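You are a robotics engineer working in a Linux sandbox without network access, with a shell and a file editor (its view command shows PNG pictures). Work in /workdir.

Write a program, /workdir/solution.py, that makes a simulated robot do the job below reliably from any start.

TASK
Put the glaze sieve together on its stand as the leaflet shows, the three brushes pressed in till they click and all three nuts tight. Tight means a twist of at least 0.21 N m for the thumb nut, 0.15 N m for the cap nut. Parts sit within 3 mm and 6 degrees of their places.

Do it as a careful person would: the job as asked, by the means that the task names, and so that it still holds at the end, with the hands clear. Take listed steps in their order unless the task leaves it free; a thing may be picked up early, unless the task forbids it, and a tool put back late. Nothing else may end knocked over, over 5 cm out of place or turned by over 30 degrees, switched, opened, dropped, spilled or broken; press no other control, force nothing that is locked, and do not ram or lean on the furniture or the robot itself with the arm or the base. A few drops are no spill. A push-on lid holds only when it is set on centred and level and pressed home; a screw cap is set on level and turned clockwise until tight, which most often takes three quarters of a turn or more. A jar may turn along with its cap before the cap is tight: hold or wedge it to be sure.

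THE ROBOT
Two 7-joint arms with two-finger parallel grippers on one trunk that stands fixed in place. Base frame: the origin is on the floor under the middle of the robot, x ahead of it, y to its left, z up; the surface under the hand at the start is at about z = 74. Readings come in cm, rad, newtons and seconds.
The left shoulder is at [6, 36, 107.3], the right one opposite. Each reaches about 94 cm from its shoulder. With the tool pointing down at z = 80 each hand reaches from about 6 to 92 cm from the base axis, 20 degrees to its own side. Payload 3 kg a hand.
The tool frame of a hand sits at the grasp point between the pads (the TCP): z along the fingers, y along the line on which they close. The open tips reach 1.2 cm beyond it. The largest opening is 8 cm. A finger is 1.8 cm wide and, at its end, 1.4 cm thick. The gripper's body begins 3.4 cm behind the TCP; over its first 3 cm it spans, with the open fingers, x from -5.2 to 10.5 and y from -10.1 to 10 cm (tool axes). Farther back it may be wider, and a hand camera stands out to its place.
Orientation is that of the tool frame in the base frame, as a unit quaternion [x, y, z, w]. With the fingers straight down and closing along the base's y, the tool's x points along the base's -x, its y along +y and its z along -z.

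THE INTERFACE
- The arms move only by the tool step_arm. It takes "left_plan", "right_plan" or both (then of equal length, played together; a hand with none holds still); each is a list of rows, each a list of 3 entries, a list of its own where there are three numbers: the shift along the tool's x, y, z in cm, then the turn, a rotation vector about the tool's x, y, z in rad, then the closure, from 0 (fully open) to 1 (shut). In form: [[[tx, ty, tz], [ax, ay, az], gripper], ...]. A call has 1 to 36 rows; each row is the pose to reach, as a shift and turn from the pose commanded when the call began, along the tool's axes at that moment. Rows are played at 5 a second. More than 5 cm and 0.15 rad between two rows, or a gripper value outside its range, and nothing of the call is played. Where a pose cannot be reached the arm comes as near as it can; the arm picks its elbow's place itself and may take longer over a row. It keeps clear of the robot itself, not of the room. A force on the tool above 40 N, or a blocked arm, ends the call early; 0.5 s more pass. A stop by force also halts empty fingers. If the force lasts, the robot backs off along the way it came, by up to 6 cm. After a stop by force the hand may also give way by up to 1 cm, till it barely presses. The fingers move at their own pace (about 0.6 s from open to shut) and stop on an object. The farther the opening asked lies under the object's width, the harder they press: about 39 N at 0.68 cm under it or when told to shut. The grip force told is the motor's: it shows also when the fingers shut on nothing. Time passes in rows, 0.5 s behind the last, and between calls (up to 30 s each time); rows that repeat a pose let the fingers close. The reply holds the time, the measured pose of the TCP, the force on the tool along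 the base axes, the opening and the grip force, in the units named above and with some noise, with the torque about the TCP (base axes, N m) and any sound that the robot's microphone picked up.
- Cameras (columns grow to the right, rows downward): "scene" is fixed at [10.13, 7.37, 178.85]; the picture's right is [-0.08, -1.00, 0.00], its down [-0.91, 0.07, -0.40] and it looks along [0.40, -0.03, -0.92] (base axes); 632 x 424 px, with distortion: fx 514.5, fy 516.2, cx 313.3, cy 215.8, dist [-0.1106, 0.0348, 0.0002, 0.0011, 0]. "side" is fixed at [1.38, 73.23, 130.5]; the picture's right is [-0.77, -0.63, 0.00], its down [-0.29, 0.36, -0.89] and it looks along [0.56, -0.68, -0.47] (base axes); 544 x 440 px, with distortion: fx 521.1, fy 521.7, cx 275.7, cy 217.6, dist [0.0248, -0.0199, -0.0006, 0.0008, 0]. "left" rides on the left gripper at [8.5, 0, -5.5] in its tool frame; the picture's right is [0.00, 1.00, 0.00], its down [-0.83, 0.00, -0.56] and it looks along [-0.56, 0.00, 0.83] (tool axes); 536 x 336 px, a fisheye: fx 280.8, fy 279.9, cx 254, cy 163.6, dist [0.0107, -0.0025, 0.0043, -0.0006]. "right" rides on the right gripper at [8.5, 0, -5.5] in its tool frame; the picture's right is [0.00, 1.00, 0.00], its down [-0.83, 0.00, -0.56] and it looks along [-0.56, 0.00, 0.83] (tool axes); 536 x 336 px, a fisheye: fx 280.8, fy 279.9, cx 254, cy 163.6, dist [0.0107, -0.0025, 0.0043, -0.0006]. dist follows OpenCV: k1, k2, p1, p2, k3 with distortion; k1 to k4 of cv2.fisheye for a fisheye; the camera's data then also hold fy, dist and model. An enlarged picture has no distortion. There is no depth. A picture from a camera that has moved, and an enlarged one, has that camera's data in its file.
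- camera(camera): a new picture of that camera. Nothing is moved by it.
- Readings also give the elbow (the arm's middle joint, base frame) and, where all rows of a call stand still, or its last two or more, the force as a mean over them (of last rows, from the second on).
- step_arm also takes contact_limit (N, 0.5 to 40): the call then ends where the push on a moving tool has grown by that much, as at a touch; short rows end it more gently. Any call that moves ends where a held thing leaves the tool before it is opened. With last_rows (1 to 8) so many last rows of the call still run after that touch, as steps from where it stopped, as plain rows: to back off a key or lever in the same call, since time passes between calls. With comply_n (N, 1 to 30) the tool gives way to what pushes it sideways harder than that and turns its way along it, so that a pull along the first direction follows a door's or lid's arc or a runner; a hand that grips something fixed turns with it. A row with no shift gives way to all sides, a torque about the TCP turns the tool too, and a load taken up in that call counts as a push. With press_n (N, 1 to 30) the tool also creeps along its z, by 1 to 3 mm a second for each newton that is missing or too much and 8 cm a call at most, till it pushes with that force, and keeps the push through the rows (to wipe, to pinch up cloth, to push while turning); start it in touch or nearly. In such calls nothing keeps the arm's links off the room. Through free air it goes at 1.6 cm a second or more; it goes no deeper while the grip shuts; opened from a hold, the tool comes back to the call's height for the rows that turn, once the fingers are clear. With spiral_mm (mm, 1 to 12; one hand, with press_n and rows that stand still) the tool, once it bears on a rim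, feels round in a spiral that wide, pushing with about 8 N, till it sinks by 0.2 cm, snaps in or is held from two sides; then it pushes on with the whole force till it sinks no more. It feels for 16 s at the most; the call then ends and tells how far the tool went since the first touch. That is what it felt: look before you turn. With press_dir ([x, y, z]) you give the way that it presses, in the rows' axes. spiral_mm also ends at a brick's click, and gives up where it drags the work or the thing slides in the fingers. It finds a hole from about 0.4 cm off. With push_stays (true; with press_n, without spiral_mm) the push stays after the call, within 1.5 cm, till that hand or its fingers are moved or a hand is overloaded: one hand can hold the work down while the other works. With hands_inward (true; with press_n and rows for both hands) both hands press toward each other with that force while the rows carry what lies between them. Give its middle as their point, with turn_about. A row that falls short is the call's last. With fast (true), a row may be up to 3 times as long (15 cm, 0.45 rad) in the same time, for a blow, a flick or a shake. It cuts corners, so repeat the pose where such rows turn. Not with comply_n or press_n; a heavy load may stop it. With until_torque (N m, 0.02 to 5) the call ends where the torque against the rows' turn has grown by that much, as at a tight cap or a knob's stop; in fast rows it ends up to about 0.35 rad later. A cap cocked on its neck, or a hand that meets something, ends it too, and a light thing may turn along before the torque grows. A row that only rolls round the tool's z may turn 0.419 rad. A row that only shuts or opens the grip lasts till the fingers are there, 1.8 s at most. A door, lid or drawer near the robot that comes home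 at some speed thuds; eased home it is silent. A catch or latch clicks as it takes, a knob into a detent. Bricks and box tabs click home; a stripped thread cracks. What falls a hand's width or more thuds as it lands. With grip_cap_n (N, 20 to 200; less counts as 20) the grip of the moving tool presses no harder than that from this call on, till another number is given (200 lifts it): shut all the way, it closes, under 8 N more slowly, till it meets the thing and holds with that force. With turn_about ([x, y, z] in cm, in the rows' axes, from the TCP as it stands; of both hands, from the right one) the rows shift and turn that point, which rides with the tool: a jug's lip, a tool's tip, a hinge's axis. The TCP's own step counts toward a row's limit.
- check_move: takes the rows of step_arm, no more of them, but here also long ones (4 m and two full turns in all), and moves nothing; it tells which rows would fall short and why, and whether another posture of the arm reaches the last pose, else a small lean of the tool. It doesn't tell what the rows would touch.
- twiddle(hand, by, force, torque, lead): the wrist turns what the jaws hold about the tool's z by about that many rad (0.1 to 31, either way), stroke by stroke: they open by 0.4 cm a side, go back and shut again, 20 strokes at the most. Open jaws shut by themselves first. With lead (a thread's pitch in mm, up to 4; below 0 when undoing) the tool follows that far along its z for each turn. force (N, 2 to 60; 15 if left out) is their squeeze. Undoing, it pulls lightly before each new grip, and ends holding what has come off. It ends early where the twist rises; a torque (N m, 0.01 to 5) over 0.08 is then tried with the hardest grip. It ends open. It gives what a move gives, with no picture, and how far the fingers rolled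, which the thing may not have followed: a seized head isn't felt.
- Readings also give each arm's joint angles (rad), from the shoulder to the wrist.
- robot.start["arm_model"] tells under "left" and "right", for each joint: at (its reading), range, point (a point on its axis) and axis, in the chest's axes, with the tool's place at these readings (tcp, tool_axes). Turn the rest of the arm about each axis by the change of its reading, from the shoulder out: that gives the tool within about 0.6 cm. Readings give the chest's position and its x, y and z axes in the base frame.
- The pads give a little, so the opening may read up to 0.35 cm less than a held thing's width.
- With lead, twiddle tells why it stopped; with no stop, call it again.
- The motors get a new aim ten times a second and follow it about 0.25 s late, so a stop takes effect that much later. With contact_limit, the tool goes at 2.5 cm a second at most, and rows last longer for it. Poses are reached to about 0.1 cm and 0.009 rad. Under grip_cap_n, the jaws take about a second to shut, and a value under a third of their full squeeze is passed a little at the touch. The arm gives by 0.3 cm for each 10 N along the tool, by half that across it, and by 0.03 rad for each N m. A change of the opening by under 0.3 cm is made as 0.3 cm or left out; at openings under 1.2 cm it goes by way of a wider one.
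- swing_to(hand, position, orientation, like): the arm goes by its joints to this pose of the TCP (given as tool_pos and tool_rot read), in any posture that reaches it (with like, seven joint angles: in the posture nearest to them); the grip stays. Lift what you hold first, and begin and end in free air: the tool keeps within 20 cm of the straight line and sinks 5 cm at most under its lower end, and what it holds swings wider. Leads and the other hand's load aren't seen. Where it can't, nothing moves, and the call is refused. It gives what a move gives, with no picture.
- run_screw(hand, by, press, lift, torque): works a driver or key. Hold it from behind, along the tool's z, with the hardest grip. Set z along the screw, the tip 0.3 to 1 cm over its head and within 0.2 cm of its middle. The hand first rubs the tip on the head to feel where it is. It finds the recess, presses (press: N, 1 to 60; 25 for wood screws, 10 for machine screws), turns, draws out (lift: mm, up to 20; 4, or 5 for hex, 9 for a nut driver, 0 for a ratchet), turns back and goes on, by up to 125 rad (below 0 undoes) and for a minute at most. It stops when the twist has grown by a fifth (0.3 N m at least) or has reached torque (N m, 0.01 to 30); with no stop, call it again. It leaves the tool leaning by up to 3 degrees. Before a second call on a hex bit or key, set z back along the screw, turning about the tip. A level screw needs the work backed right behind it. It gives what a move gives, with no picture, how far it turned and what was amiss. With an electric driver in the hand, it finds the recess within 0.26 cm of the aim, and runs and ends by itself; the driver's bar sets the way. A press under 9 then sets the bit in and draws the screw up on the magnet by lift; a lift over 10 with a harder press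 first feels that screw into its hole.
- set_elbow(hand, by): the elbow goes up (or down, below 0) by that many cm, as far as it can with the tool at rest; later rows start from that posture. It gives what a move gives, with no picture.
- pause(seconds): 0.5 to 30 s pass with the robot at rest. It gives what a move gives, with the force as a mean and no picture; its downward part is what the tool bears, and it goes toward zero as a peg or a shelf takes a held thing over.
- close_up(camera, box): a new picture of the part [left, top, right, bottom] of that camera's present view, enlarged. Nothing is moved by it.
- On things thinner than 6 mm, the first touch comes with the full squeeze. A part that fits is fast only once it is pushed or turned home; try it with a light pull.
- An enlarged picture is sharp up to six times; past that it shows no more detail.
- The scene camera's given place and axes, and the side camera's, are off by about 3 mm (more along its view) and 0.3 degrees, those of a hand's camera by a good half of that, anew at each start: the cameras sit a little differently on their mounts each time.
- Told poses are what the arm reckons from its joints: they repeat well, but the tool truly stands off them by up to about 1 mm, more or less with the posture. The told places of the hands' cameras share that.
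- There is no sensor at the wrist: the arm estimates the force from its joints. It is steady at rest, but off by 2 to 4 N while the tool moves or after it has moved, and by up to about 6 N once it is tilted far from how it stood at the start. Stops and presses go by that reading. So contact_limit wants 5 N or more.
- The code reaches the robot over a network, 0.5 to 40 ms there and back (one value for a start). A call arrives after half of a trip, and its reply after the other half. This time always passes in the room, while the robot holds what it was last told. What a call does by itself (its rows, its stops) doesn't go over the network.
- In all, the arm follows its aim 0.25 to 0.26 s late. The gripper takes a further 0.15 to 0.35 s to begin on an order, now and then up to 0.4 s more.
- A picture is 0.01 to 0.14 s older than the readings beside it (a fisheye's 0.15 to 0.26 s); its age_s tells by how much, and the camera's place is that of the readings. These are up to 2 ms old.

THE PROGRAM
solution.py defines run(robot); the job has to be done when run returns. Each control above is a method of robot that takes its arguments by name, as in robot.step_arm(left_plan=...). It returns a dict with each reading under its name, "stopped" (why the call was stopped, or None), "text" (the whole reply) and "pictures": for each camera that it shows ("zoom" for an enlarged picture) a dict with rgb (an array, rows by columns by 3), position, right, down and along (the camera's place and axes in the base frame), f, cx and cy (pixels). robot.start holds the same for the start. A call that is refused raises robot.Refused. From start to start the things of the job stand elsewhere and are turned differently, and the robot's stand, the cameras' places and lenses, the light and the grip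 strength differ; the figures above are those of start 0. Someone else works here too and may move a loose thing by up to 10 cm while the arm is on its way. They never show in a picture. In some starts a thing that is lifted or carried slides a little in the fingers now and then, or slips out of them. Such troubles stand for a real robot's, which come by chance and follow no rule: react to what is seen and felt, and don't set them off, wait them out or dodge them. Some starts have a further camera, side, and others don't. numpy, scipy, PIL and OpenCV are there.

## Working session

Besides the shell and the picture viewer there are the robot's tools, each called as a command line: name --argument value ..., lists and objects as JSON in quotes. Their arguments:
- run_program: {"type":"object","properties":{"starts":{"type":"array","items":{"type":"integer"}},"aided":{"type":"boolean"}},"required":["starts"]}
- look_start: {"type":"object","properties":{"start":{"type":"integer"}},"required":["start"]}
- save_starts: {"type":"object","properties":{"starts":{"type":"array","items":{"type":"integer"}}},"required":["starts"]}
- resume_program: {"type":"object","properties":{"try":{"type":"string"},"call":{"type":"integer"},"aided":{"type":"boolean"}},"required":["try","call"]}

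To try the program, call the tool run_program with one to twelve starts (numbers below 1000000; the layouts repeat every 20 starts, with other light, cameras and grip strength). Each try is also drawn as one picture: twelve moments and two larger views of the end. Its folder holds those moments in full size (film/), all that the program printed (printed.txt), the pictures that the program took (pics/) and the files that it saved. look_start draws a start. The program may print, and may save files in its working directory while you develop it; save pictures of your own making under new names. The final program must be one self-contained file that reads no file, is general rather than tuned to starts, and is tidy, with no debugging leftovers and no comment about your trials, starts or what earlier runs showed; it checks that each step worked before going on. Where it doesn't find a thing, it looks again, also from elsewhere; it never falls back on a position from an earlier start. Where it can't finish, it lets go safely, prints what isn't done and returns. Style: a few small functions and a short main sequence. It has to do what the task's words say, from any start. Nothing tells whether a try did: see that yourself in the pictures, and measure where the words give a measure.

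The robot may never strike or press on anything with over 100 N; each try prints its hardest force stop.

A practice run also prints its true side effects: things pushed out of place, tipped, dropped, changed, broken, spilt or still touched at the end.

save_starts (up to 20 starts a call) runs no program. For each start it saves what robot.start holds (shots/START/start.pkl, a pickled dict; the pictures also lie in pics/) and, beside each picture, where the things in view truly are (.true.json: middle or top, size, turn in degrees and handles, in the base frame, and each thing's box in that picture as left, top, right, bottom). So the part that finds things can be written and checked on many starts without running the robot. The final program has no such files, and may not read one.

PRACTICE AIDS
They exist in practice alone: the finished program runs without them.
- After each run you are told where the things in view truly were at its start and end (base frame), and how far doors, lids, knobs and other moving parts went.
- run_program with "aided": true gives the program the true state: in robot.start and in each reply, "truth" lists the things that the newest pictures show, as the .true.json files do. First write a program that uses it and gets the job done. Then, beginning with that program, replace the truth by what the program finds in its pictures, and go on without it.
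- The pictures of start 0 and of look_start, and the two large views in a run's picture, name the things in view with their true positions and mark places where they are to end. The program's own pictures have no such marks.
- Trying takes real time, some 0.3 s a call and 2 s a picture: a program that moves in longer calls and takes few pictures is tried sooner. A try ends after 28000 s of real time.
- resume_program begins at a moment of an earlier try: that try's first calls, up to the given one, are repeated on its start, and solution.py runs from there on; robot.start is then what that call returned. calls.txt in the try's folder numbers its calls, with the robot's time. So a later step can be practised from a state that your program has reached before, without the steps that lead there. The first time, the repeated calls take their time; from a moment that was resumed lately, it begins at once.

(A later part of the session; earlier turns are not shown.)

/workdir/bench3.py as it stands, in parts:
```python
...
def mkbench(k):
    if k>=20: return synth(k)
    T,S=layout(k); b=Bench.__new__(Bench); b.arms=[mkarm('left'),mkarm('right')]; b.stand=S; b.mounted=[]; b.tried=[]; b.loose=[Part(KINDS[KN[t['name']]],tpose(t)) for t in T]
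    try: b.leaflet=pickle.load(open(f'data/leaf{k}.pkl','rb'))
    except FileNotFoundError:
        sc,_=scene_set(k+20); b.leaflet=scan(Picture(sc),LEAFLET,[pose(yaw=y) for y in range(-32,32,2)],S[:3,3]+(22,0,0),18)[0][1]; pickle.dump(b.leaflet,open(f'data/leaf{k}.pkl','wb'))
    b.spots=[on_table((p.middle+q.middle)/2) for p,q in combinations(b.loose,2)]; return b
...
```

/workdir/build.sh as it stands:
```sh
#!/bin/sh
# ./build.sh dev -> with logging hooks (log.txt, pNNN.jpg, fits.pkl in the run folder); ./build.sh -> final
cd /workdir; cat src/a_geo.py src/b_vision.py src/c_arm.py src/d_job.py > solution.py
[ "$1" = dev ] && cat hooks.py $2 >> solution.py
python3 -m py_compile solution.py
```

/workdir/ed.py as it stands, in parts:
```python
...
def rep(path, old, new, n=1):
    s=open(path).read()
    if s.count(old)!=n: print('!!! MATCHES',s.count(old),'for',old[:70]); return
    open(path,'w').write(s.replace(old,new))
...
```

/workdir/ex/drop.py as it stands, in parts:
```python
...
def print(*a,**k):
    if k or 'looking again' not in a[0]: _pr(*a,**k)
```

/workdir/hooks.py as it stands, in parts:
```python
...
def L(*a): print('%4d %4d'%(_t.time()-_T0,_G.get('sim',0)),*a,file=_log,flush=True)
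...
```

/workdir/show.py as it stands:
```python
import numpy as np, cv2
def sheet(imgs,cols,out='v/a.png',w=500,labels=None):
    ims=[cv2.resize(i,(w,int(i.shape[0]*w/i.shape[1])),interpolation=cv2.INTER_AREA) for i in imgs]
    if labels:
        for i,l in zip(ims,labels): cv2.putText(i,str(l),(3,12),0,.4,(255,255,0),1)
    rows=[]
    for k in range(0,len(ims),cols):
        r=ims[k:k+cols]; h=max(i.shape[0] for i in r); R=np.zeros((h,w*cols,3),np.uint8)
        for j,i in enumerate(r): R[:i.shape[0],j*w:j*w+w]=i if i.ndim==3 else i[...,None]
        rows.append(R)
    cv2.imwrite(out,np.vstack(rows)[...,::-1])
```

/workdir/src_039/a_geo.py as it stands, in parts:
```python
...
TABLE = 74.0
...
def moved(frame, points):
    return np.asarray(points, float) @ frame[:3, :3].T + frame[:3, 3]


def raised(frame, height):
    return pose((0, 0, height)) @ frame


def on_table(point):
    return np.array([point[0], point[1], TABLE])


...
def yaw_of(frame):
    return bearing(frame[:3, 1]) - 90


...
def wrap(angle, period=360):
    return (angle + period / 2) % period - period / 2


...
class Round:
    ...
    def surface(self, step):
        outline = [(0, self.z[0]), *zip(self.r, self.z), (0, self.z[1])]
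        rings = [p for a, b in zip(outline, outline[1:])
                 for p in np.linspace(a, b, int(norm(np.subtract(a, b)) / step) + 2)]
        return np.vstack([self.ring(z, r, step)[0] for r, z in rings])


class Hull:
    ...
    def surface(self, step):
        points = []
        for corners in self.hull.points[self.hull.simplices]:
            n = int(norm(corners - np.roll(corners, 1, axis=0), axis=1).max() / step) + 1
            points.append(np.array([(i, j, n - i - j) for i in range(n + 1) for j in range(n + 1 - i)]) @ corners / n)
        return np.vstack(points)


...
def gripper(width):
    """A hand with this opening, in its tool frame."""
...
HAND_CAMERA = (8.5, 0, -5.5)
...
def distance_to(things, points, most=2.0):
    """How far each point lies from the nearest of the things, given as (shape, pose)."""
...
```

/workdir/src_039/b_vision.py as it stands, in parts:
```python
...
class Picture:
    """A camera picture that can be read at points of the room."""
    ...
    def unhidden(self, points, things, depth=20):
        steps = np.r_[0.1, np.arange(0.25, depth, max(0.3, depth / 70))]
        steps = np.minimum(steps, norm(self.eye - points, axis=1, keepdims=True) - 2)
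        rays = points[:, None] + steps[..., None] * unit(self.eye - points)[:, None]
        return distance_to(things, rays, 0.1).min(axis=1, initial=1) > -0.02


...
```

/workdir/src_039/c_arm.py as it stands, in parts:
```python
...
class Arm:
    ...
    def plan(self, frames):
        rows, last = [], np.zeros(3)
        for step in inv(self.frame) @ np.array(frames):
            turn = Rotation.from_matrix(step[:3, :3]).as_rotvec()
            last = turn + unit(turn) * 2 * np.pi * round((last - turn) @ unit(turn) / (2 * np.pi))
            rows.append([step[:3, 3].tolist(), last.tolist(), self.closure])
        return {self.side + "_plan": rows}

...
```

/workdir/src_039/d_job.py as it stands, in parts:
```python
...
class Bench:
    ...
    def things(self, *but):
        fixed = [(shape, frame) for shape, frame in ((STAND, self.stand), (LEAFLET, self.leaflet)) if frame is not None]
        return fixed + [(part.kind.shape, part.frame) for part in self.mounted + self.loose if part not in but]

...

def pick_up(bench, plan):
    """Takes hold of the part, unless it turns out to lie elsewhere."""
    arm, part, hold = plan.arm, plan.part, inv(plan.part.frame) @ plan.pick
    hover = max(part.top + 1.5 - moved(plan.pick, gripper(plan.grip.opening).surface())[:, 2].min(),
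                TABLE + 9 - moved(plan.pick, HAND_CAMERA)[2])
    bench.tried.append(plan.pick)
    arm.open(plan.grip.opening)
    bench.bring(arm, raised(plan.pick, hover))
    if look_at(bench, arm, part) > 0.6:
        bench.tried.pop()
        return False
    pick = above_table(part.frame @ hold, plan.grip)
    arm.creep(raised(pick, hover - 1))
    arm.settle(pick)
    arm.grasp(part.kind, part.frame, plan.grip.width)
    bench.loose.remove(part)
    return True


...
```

View /workdir/runs/040_start405/film.png

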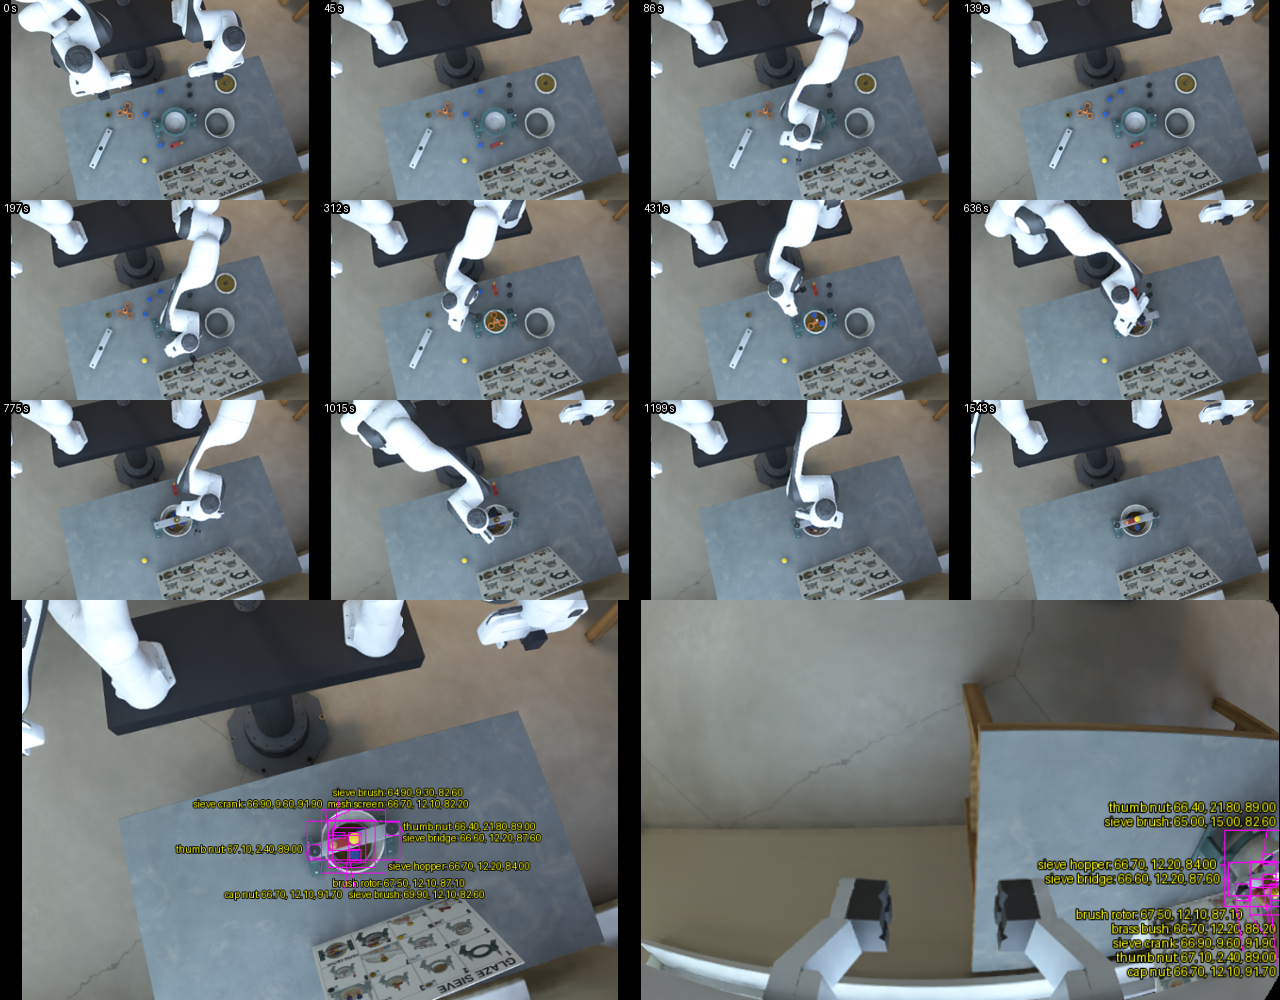

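```bash
cd /workdir && cat bench3.py; cat ed.py; sed -n 1,40p lib.py
```

```text
from bench1 import *
for f in ('a_geo','b_vision','c_arm','d_job'): exec(open(f'/workdir/src/{f}.py').read())
def mkarm(side):
    a=Arm.__new__(Arm); a.side=side; a.sign=1 if side=='left' else -1; a.shoulder=np.array([6,36*a.sign,107.3]); a.home=pose((35,55*a.sign,110),0,180); a.load=None
    a.readings={side+'_tool_pos':a.home[:3,3],side+'_tool_rot':[0,1,0,0],side+'_width':4}; a.reaches=lambda *g:all(norm(a.wrist_joint(f)[0]-a.shoulder)<69 for f in g); return a
def synth(k):
    from scipy.spatial import cKDTree
    r=np.random.default_rng(k); b=mkbench(k%20); old=b.stand
    b.stand=pose(r.uniform(50.5,68.5)*heading(r.uniform(-14,14))+(0,0,74),r.uniform(-13,13)); b.leaflet=b.stand@pose((r.uniform(20.5,24),r.uniform(-10,10),0),r.uniform(-6,6))
    xy=lambda s,f:moved(f,s.surface())[:,:2]; trees=[(cKDTree(xy(STAND,b.stand)),.4),(cKDTree(xy(LEAFLET,b.leaflet)),2.3)]
    for p in b.loose:
        for n in range(2000):
            m=moved(inv(old),p.middle)+np.r_[r.uniform(-1,1,2)*(3+n/10),0]; yaw=yaw_of(p.frame)-yaw_of(old)+r.uniform(-8,8) if p.kind.name=='bridge' else r.uniform(0,360)
            f=b.stand@pose(m*(1,1,0))@p.kind.lying(yaw); P=xy(p.kind.shape,f)
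            if m[0]>-20 and -41<m[1]<38 and min(norm((moved(b.stand,m)-a.shoulder)[:2]) for a in b.arms)<84 and all(t.query(P[::2])[0].min()>g for t,g in trees): break
        p.frame=f; trees.append((cKDTree(P),2.3))
    b.spots=[on_table((p.middle+q.middle)/2) for p,q in combinations(b.loose,2)]; return b
def mkbench(k):
    if k>=20: return synth(k)
    T,S=layout(k); b=Bench.__new__(Bench); b.arms=[mkarm('left'),mkarm('right')]; b.stand=S; b.mounted=[]; b.tried=[]; b.loose=[Part(KINDS[KN[t['name']]],tpose(t)) for t in T]
    try: b.leaflet=pickle.load(open(f'data/leaf{k}.pkl','rb'))
    except FileNotFoundError:
        sc,_=scene_set(k+20); b.leaflet=scan(Picture(sc),LEAFLET,[pose(yaw=y) for y in range(-32,32,2)],S[:3,3]+(22,0,0),18)[0][1]; pickle.dump(b.leaflet,open(f'data/leaf{k}.pkl','wb'))
    b.spots=[on_table((p.middle+q.middle)/2) for p,q in combinations(b.loose,2)]; return b
LOG=[]
def pick_up(b,plan):
    LOG.append('%s%d'%(plan.arm.side[0],round(plan.arm.coordinates(plan.pick)[5]))+('(%d)'%plan.cost)*int(plan.cost>7)); b.loose.remove(plan.part); b.plan=plan; return True
def stand_down(b,arm,place):
    p=b.plan.part; p.frame=place@inv(b.plan.pick)@p.frame; b.loose.append(p); LOG.append('>'+p.kind.name[:2]+'>')
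def slide(b,p): p.part.frame=p.place@inv(p.grip.hand); LOG.append('slide%s,%s(%d)>'%((p.place-p.pick)[:2,3].round(),p.arm.side[0],p.cost))
if __name__=='__main__':
  for k in (range(int(sys.argv[1]),20,2) if len(sys.argv)==2 else map(int,sys.argv[2:])):
    b=mkbench(k); out=[]
    for name,at,yaw in [('screen',(0,0),0),('rotor',(0,0),60)]+[('brush',3.3*heading(a)[:2],0) for a in (60,180,300)]+[('hopper',(0,0),0),('bridge',(0,0),90),('bush',(0,0),0),('thumb nut',(0,9.7),0),('thumb nut',(0,-9.7),0),('crank',(0,0),(-30,90,210)[k%3]),('cap nut',(0,0),0)]:
        seat=b.stand@pose((*at,KINDS[name].seat),yaw); s=name[:2]+':'
        try:
            LOG.clear(); bring_forward(b); s=''.join(LOG).upper()+s; LOG.clear(); part=fetch(b,name,seat).part; b.loose.append(part); s+=''.join(LOG)
        except Trouble as e: s+='FAIL'; part=min((p for p in b.loose if p.kind.name==name),key=lambda p:gap(p.frame,b.stand)); s+=str(part.middle[:2].round())+str(moved(inv(b.stand),part.middle)[:2].round())
        b.loose.remove(part); part.frame=seat; b.mounted.append(part); out.append(s)
    print(k,*out,flush=True)
import sys
def rep(path, old, new, n=1):
    s=open(path).read()
    if s.count(old)!=n: print('!!! MATCHES',s.count(old),'for',old[:70]); return
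    open(path,'w').write(s.replace(old,new))
A,B,C,D,H='src/a_geo.py','src/b_vision.py','src/c_arm.py','src/d_job.py','hooks.py'
import pickle,glob,time,sys
from show import sheet
from dev import load
for f in ('a_geo','b_vision'): exec(open(f'/workdir/src/{f}.py').read())
np.set_printoptions(precision=2,suppress=True,linewidth=160)
K=[0,1,3,4,5,6,8,9,13,15,18]
def data(k): return pickle.load(open(f'/workdir/data/{k}.pkl','rb'))
SH={'mesh screen':SCREEN,'brush rotor':ROTOR,'sieve hopper':HOPPER,'sieve bridge':BRIDGE,'brass bush':BUSH,'sieve crank':CRANK,'sieve brush':BRUSH,'thumb nut':NUT,'cap nut':CAP}
def tpose(t):
    F=pose(t['centre'][:2]+[t['foot_top_z'][0]],t['yaw'])
    if t['name']=='brush rotor': F=F@pose((0,-.82,0),90)
    if t['name']=='sieve crank': F=F@pose((-2.55,0,0))
    return F
def H(pr):
    F=np.eye(4); F[:3,3],F[:3,:3]=pr; return F
def draw(pic,things,others=(),s=2,crop=False):
    im=cv2.resize(np.uint8(pic.rgb.clip(0,255)),None,fx=s,fy=s,interpolation=cv2.INTER_CUBIC); U=[]
    for sh,F in things:
        p,_=sh.edges(.1*sh.radius**.5,moved(inv(F),pic.eye)); p=moved(F,p); p=p[pic.frames(p)]; p=p[pic.unhidden(p,list(things)+list(others))]
        for u in (pic.project(p)+.5)*s-.5: cv2.circle(im,tuple(np.rint(u*8).astype(int)),9,(0,255,0),-1,cv2.LINE_AA,3); U.append(u)
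    if crop and U:
        U=np.array(U); c=(U.min(0)+U.max(0))/2; r=np.ptp(U,axis=0).max()*.6; im=cv2.getRectSubPix(im,(int(2*r),int(2*r)),tuple(c))
    return im
def calib(k):
    D=data(k); C={}
    for h in ('left','right'):
        e=D[h][1]; F=H(e['pose']); p=Picture(e['zoom']); G,s=fit(p,pads(e['w']),F,(.2,.2,.2,.15,.15,.15),pivot=pose(p.eye)); C[h]=inv(G)@F
    return C
def handpose(d):
    r,dn,al=(np.array(d[k]) for k in ('right','down','along')); a=np.arctan2(.562,.827)
    x=-np.cos(a)*dn-np.sin(a)*al; z=-np.sin(a)*dn+np.cos(a)*al; R=np.c_[x,r,z]; return H((d['position']-R@[8.5,0,-5.5],R))
def loadall(p):
    out=[]
    with open(p,'rb') as f:
        while True:
            try: out.append(pickle.load(f))
            except EOFError: return out
def runfits(run,k): return [dict(e,dir=f'/workdir/runs/{run}_start{k}') for e in loadall(f'/workdir/runs/{run}_start{k}/fits.pkl')]
def picof(e):
    p=Picture(dict(e['data'],rgb=cv2.imread(e['dir']+'/p%03d.jpg'%e['n'])[...,::-1])); p.eye,p.axes=e['eye'],e['axes']; return p
```

```bash
cd /workdir && export OMP_NUM_THREADS=1 && python3 - <<'E'
from ed import *
rep(D,'''def pick_up(bench, plan):
    """Takes hold of the part, unless it turns out to lie elsewhere."""
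    arm, part, hold = plan.arm, plan.part, inv(plan.part.frame) @ plan.pick
    hover = max(part.top + 1.5 - moved(plan.pick, gripper(plan.grip.opening).surface())[:, 2].min(),
                TABLE + 9 - moved(plan.pick, HAND_CAMERA)[2])
''','''def viewing_height(bench, plan):
    """How far above its grip the hand is clear of the part, and its camera sees the part over the other things."""
    part, eye = plan.part, moved(plan.pick, HAND_CAMERA)
    least = max(part.top + 1.5 - moved(plan.pick, gripper(plan.grip.opening).surface())[:, 2].min(), TABLE + 9 - eye[2])
    for height in least + np.arange(0, 15, 2):
        if distance_to(bench.things(part), np.linspace(on_table(part.middle), eye + (0, 0, height), 60)).min() > 0:
            return height
    return least


def pick_up(bench, plan):
    """Takes hold of the part, unless it turns out to lie elsewhere."""
    arm, part, hold, hover = plan.arm, plan.part, inv(plan.part.frame) @ plan.pick, viewing_height(bench, plan)
''')
rep('bench3.py',"""+('(%d)'%plan.cost)*int(plan.cost>7));""","""+('(%d)'%plan.cost)*int(plan.cost>7)+vis(b,plan));""")
rep('bench3.py',"LOG=[]\n","""LOG=[]
def vis(b,plan):
    part,eye=plan.part,moved(plan.pick,HAND_CAMERA); least=max(part.top+1.5-moved(plan.pick,gripper(plan.grip.opening).surface())[:,2].min(),TABLE+9-eye[2]); h=viewing_height(b,plan)
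    def share(h):
        p=Picture.__new__(Picture); p.eye=eye+(0,0,h); s=part.kind.shape
        return p.unhidden(moved(part.frame,s.surface(s.radius/2)),b.things(part)+[(gripper(plan.grip.opening),raised(plan.pick,h))],35).mean()
    return '[+%d %.2f>%.2f]'%(h-least+.1,share(least),share(h)) if h>least or share(h)<.7 else ''
""")
E
(timeout 560 python3 bench3.py 0 > /tmp/b0 &  timeout 560 python3 bench3.py 1 > /tmp/b1; wait); cat /tmp/b0 /tmp/b1 | sort -n | awk '{printf "%s:",$1; for(i=2;i<=NF;i++) if($i~/\[|\]|FAIL/) printf " %s",$i; print ""}'
```

```text
0:
1:
2:
3:
4: br:slide[-2. -0.],r(15)>r-24(7)
5: L0[+4 0.37>0.91]>CR>L10>BR>R-20(7)>CA>sc:l0
6: L0[+2 0.67>0.95]>BR>L0>CA>sc:l0
7: L0[+4 0.00>0.88]>TH>L0>CA>sc:l0
8:
9:
10: R0(9)[+2 0.61>1.00]>CA>sc:l0
11: br:l20[+6 0.33>0.81]
12:
13:
14: br:slide[ -18.],r(16)>r35
15:
16: br:slide[-6. -3.],r(13)>r-24
17:
18: R0>BU>L-20(8)[+4 0.02>0.74]>CR>L0>TH>sc:l-10
19:
```

```bash
cd /workdir && export OMP_NUM_THREADS=1; (timeout 570 python3 bench3.py x $(seq 100 129) > /tmp/b0 &  timeout 570 python3 bench3.py x $(seq 130 159) > /tmp/b1; wait); cat /tmp/b0 /tmp/b1 | wc -l; cat /tmp/b0 /tmp/b1 | sort -n | grep -o '^[0-9]*\|[a-z]*:FAIL\[[^]]*\]\[[^]]*\]\|\[+[^]]*\]' | tr '\n' ' ' | sed 's/ \(1[0-9][0-9]\)/\n\1/g' | grep ' '
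```

```text
24
100 [+6 0.00>0.87]
101 bu:FAIL[ 85. -12.][16. -9.] cr:FAIL[82.  7.][16.  9.]
104 [+2 0.28>1.00]
105 [+4 0.46>0.91]
106 [+6 0.16>0.95]
108 [+4 0.44>0.77]
110 [+4 0.02>0.98] br:FAIL[83.  3.][16.  2.]
131 [+2 0.82>0.93]
133 cr:FAIL[82. -2.][14. -1.]
134 br:FAIL[79. -4.][11. -5.]
142 
```

```bash
cd /workdir && export OMP_NUM_THREADS=1; cat > t32.py <<'E'
from bench3 import *
for k in list(range(20))+[101,110,133,134]:
    b=mkbench(k); L=inv(b.stand)@b.leaflet; out=[]
    for p in b.loose:
        P=moved(inv(b.leaflet)@p.frame,p.kind.shape.surface()); d=np.hypot(np.minimum(P[:,0],0),np.maximum(abs(P[:,1])-21,0)).min()
        if d<8: out.append('%s %.1f %s'%(p.kind.name[:3],d,moved(inv(b.stand),p.middle)[:2].round()))
    print(k,b.stand[:2,3].round(),'leaf',L[:2,3].round(1),round(wrap(yaw_of(L))),out)
E
python3 t32.py
```

```text
0 [51.  8.] leaf [23.3  0.6] -1 ['cra 3.1 [18. -6.]']
1 [56.  7.] leaf [22.8  8.7] -2 ['hop 7.6 [ 8. 28.]', 'bri 6.1 [ 16. -24.]', 'bus 3.9 [17. -6.]', 'cra 5.4 [16.  6.]']
2 [58.  3.] leaf [22.1  0.4] 3 ['bru 4.1 [ 17. -18.]', 'bru 3.8 [ 21. -26.]', 'thu 5.4 [15. -2.]']
3 [53. -5.] leaf [23.3 -1.5] 1 ['hop 5.3 [10. 21.]', 'thu 7.0 [15. -3.]']
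4 [ 64. -13.] leaf [22.4 -2. ] 0 ['hop 3.5 [11. 21.]', 'bri 5.3 [ 15. -24.]', 'bru 3.9 [17. -7.]', 'thu 4.7 [16.  9.]']
5 [67. 12.] leaf [21.7  4.5] 4 ['hop 5.8 [ 7. 23.]']
6 [65.  4.] leaf [21.8 -9.8] 5 []
7 [51. 12.] leaf [18.1  3. ] 1 ['hop 4.4 [ 6. 23.]', 'bru 4.5 [ 19. -24.]', 'thu 5.7 [ 11. -14.]', 'thu 6.8 [10. -7.]', 'cap 2.5 [14. 11.]']
8 [61. 13.] leaf [20.9  1.9] 0 []
9 [63.  4.] leaf [21.8  1.8] 5 ['cra 5.2 [ 25. -26.]']
10 [57. -2.] leaf [23.5  6.6] 2 ['bri 5.7 [  7. -17.]', 'bru 7.5 [15.  3.]']
11 [63.  7.] leaf [23.6 -4.4] 2 ['bus 4.6 [ 19. -29.]', 'bru 3.4 [18.  9.]']
12 [61. -2.] leaf [21.8  3.1] -2 ['bri 4.4 [ 16. -32.]', 'bru 7.5 [13. -3.]']
13 [66.  1.] leaf [21.5  0.1] -1 ['hop 5.5 [ 9. 25.]', 'bri 2.2 [ 14. -19.]', 'cra 4.9 [13. -4.]']
14 [55. -9.] leaf [22.2  0.6] -3 ['bri 3.4 [14. -3.]', 'bru 2.8 [ 17. -19.]']
15 [52. -0.] leaf [21.7 -7.6] -6 ['bri 6.6 [ 11. -28.]', 'thu 6.9 [15.  8.]']
16 [51. -3.] leaf [22.5 -2.2] 3 ['bri 3.8 [ 17. -10.]', 'cra 7.3 [ 15. -29.]', 'thu 5.0 [16.  8.]']
17 [63. 13.] leaf [21.9  4.3] -2 ['bri 7.3 [ 12. -26.]']
18 [68.  1.] leaf [23.5 -6.8] -1 ['cra 6.5 [14.  2.]']
19 [55.  5.] leaf [22.3  5.8] -4 ['bru 5.9 [ 26. -23.]']
101 [67. -5.] leaf [22.6 -4.1] 5 ['hop 7.9 [ 8. 26.]', 'bri 6.0 [ 17. -25.]', 'bus 5.2 [16. -9.]', 'cra 3.6 [16.  9.]']
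110 [67.  0.] leaf [22.3 -5.2] 5 ['bri 3.6 [  8. -18.]', 'cra 6.3 [ 18. -35.]', 'bru 4.2 [16.  2.]']
133 [68.  0.] leaf [22.5  2. ] -3 ['bri 6.5 [ 11. -18.]', 'cra 4.2 [14. -1.]']
134 [68.  0.] leaf [23.2 -3.9] 4 ['bru 3.9 [ 19. -22.]']
```

```bash
cd /workdir && ./build.sh dev
```

```text
(no output)
```

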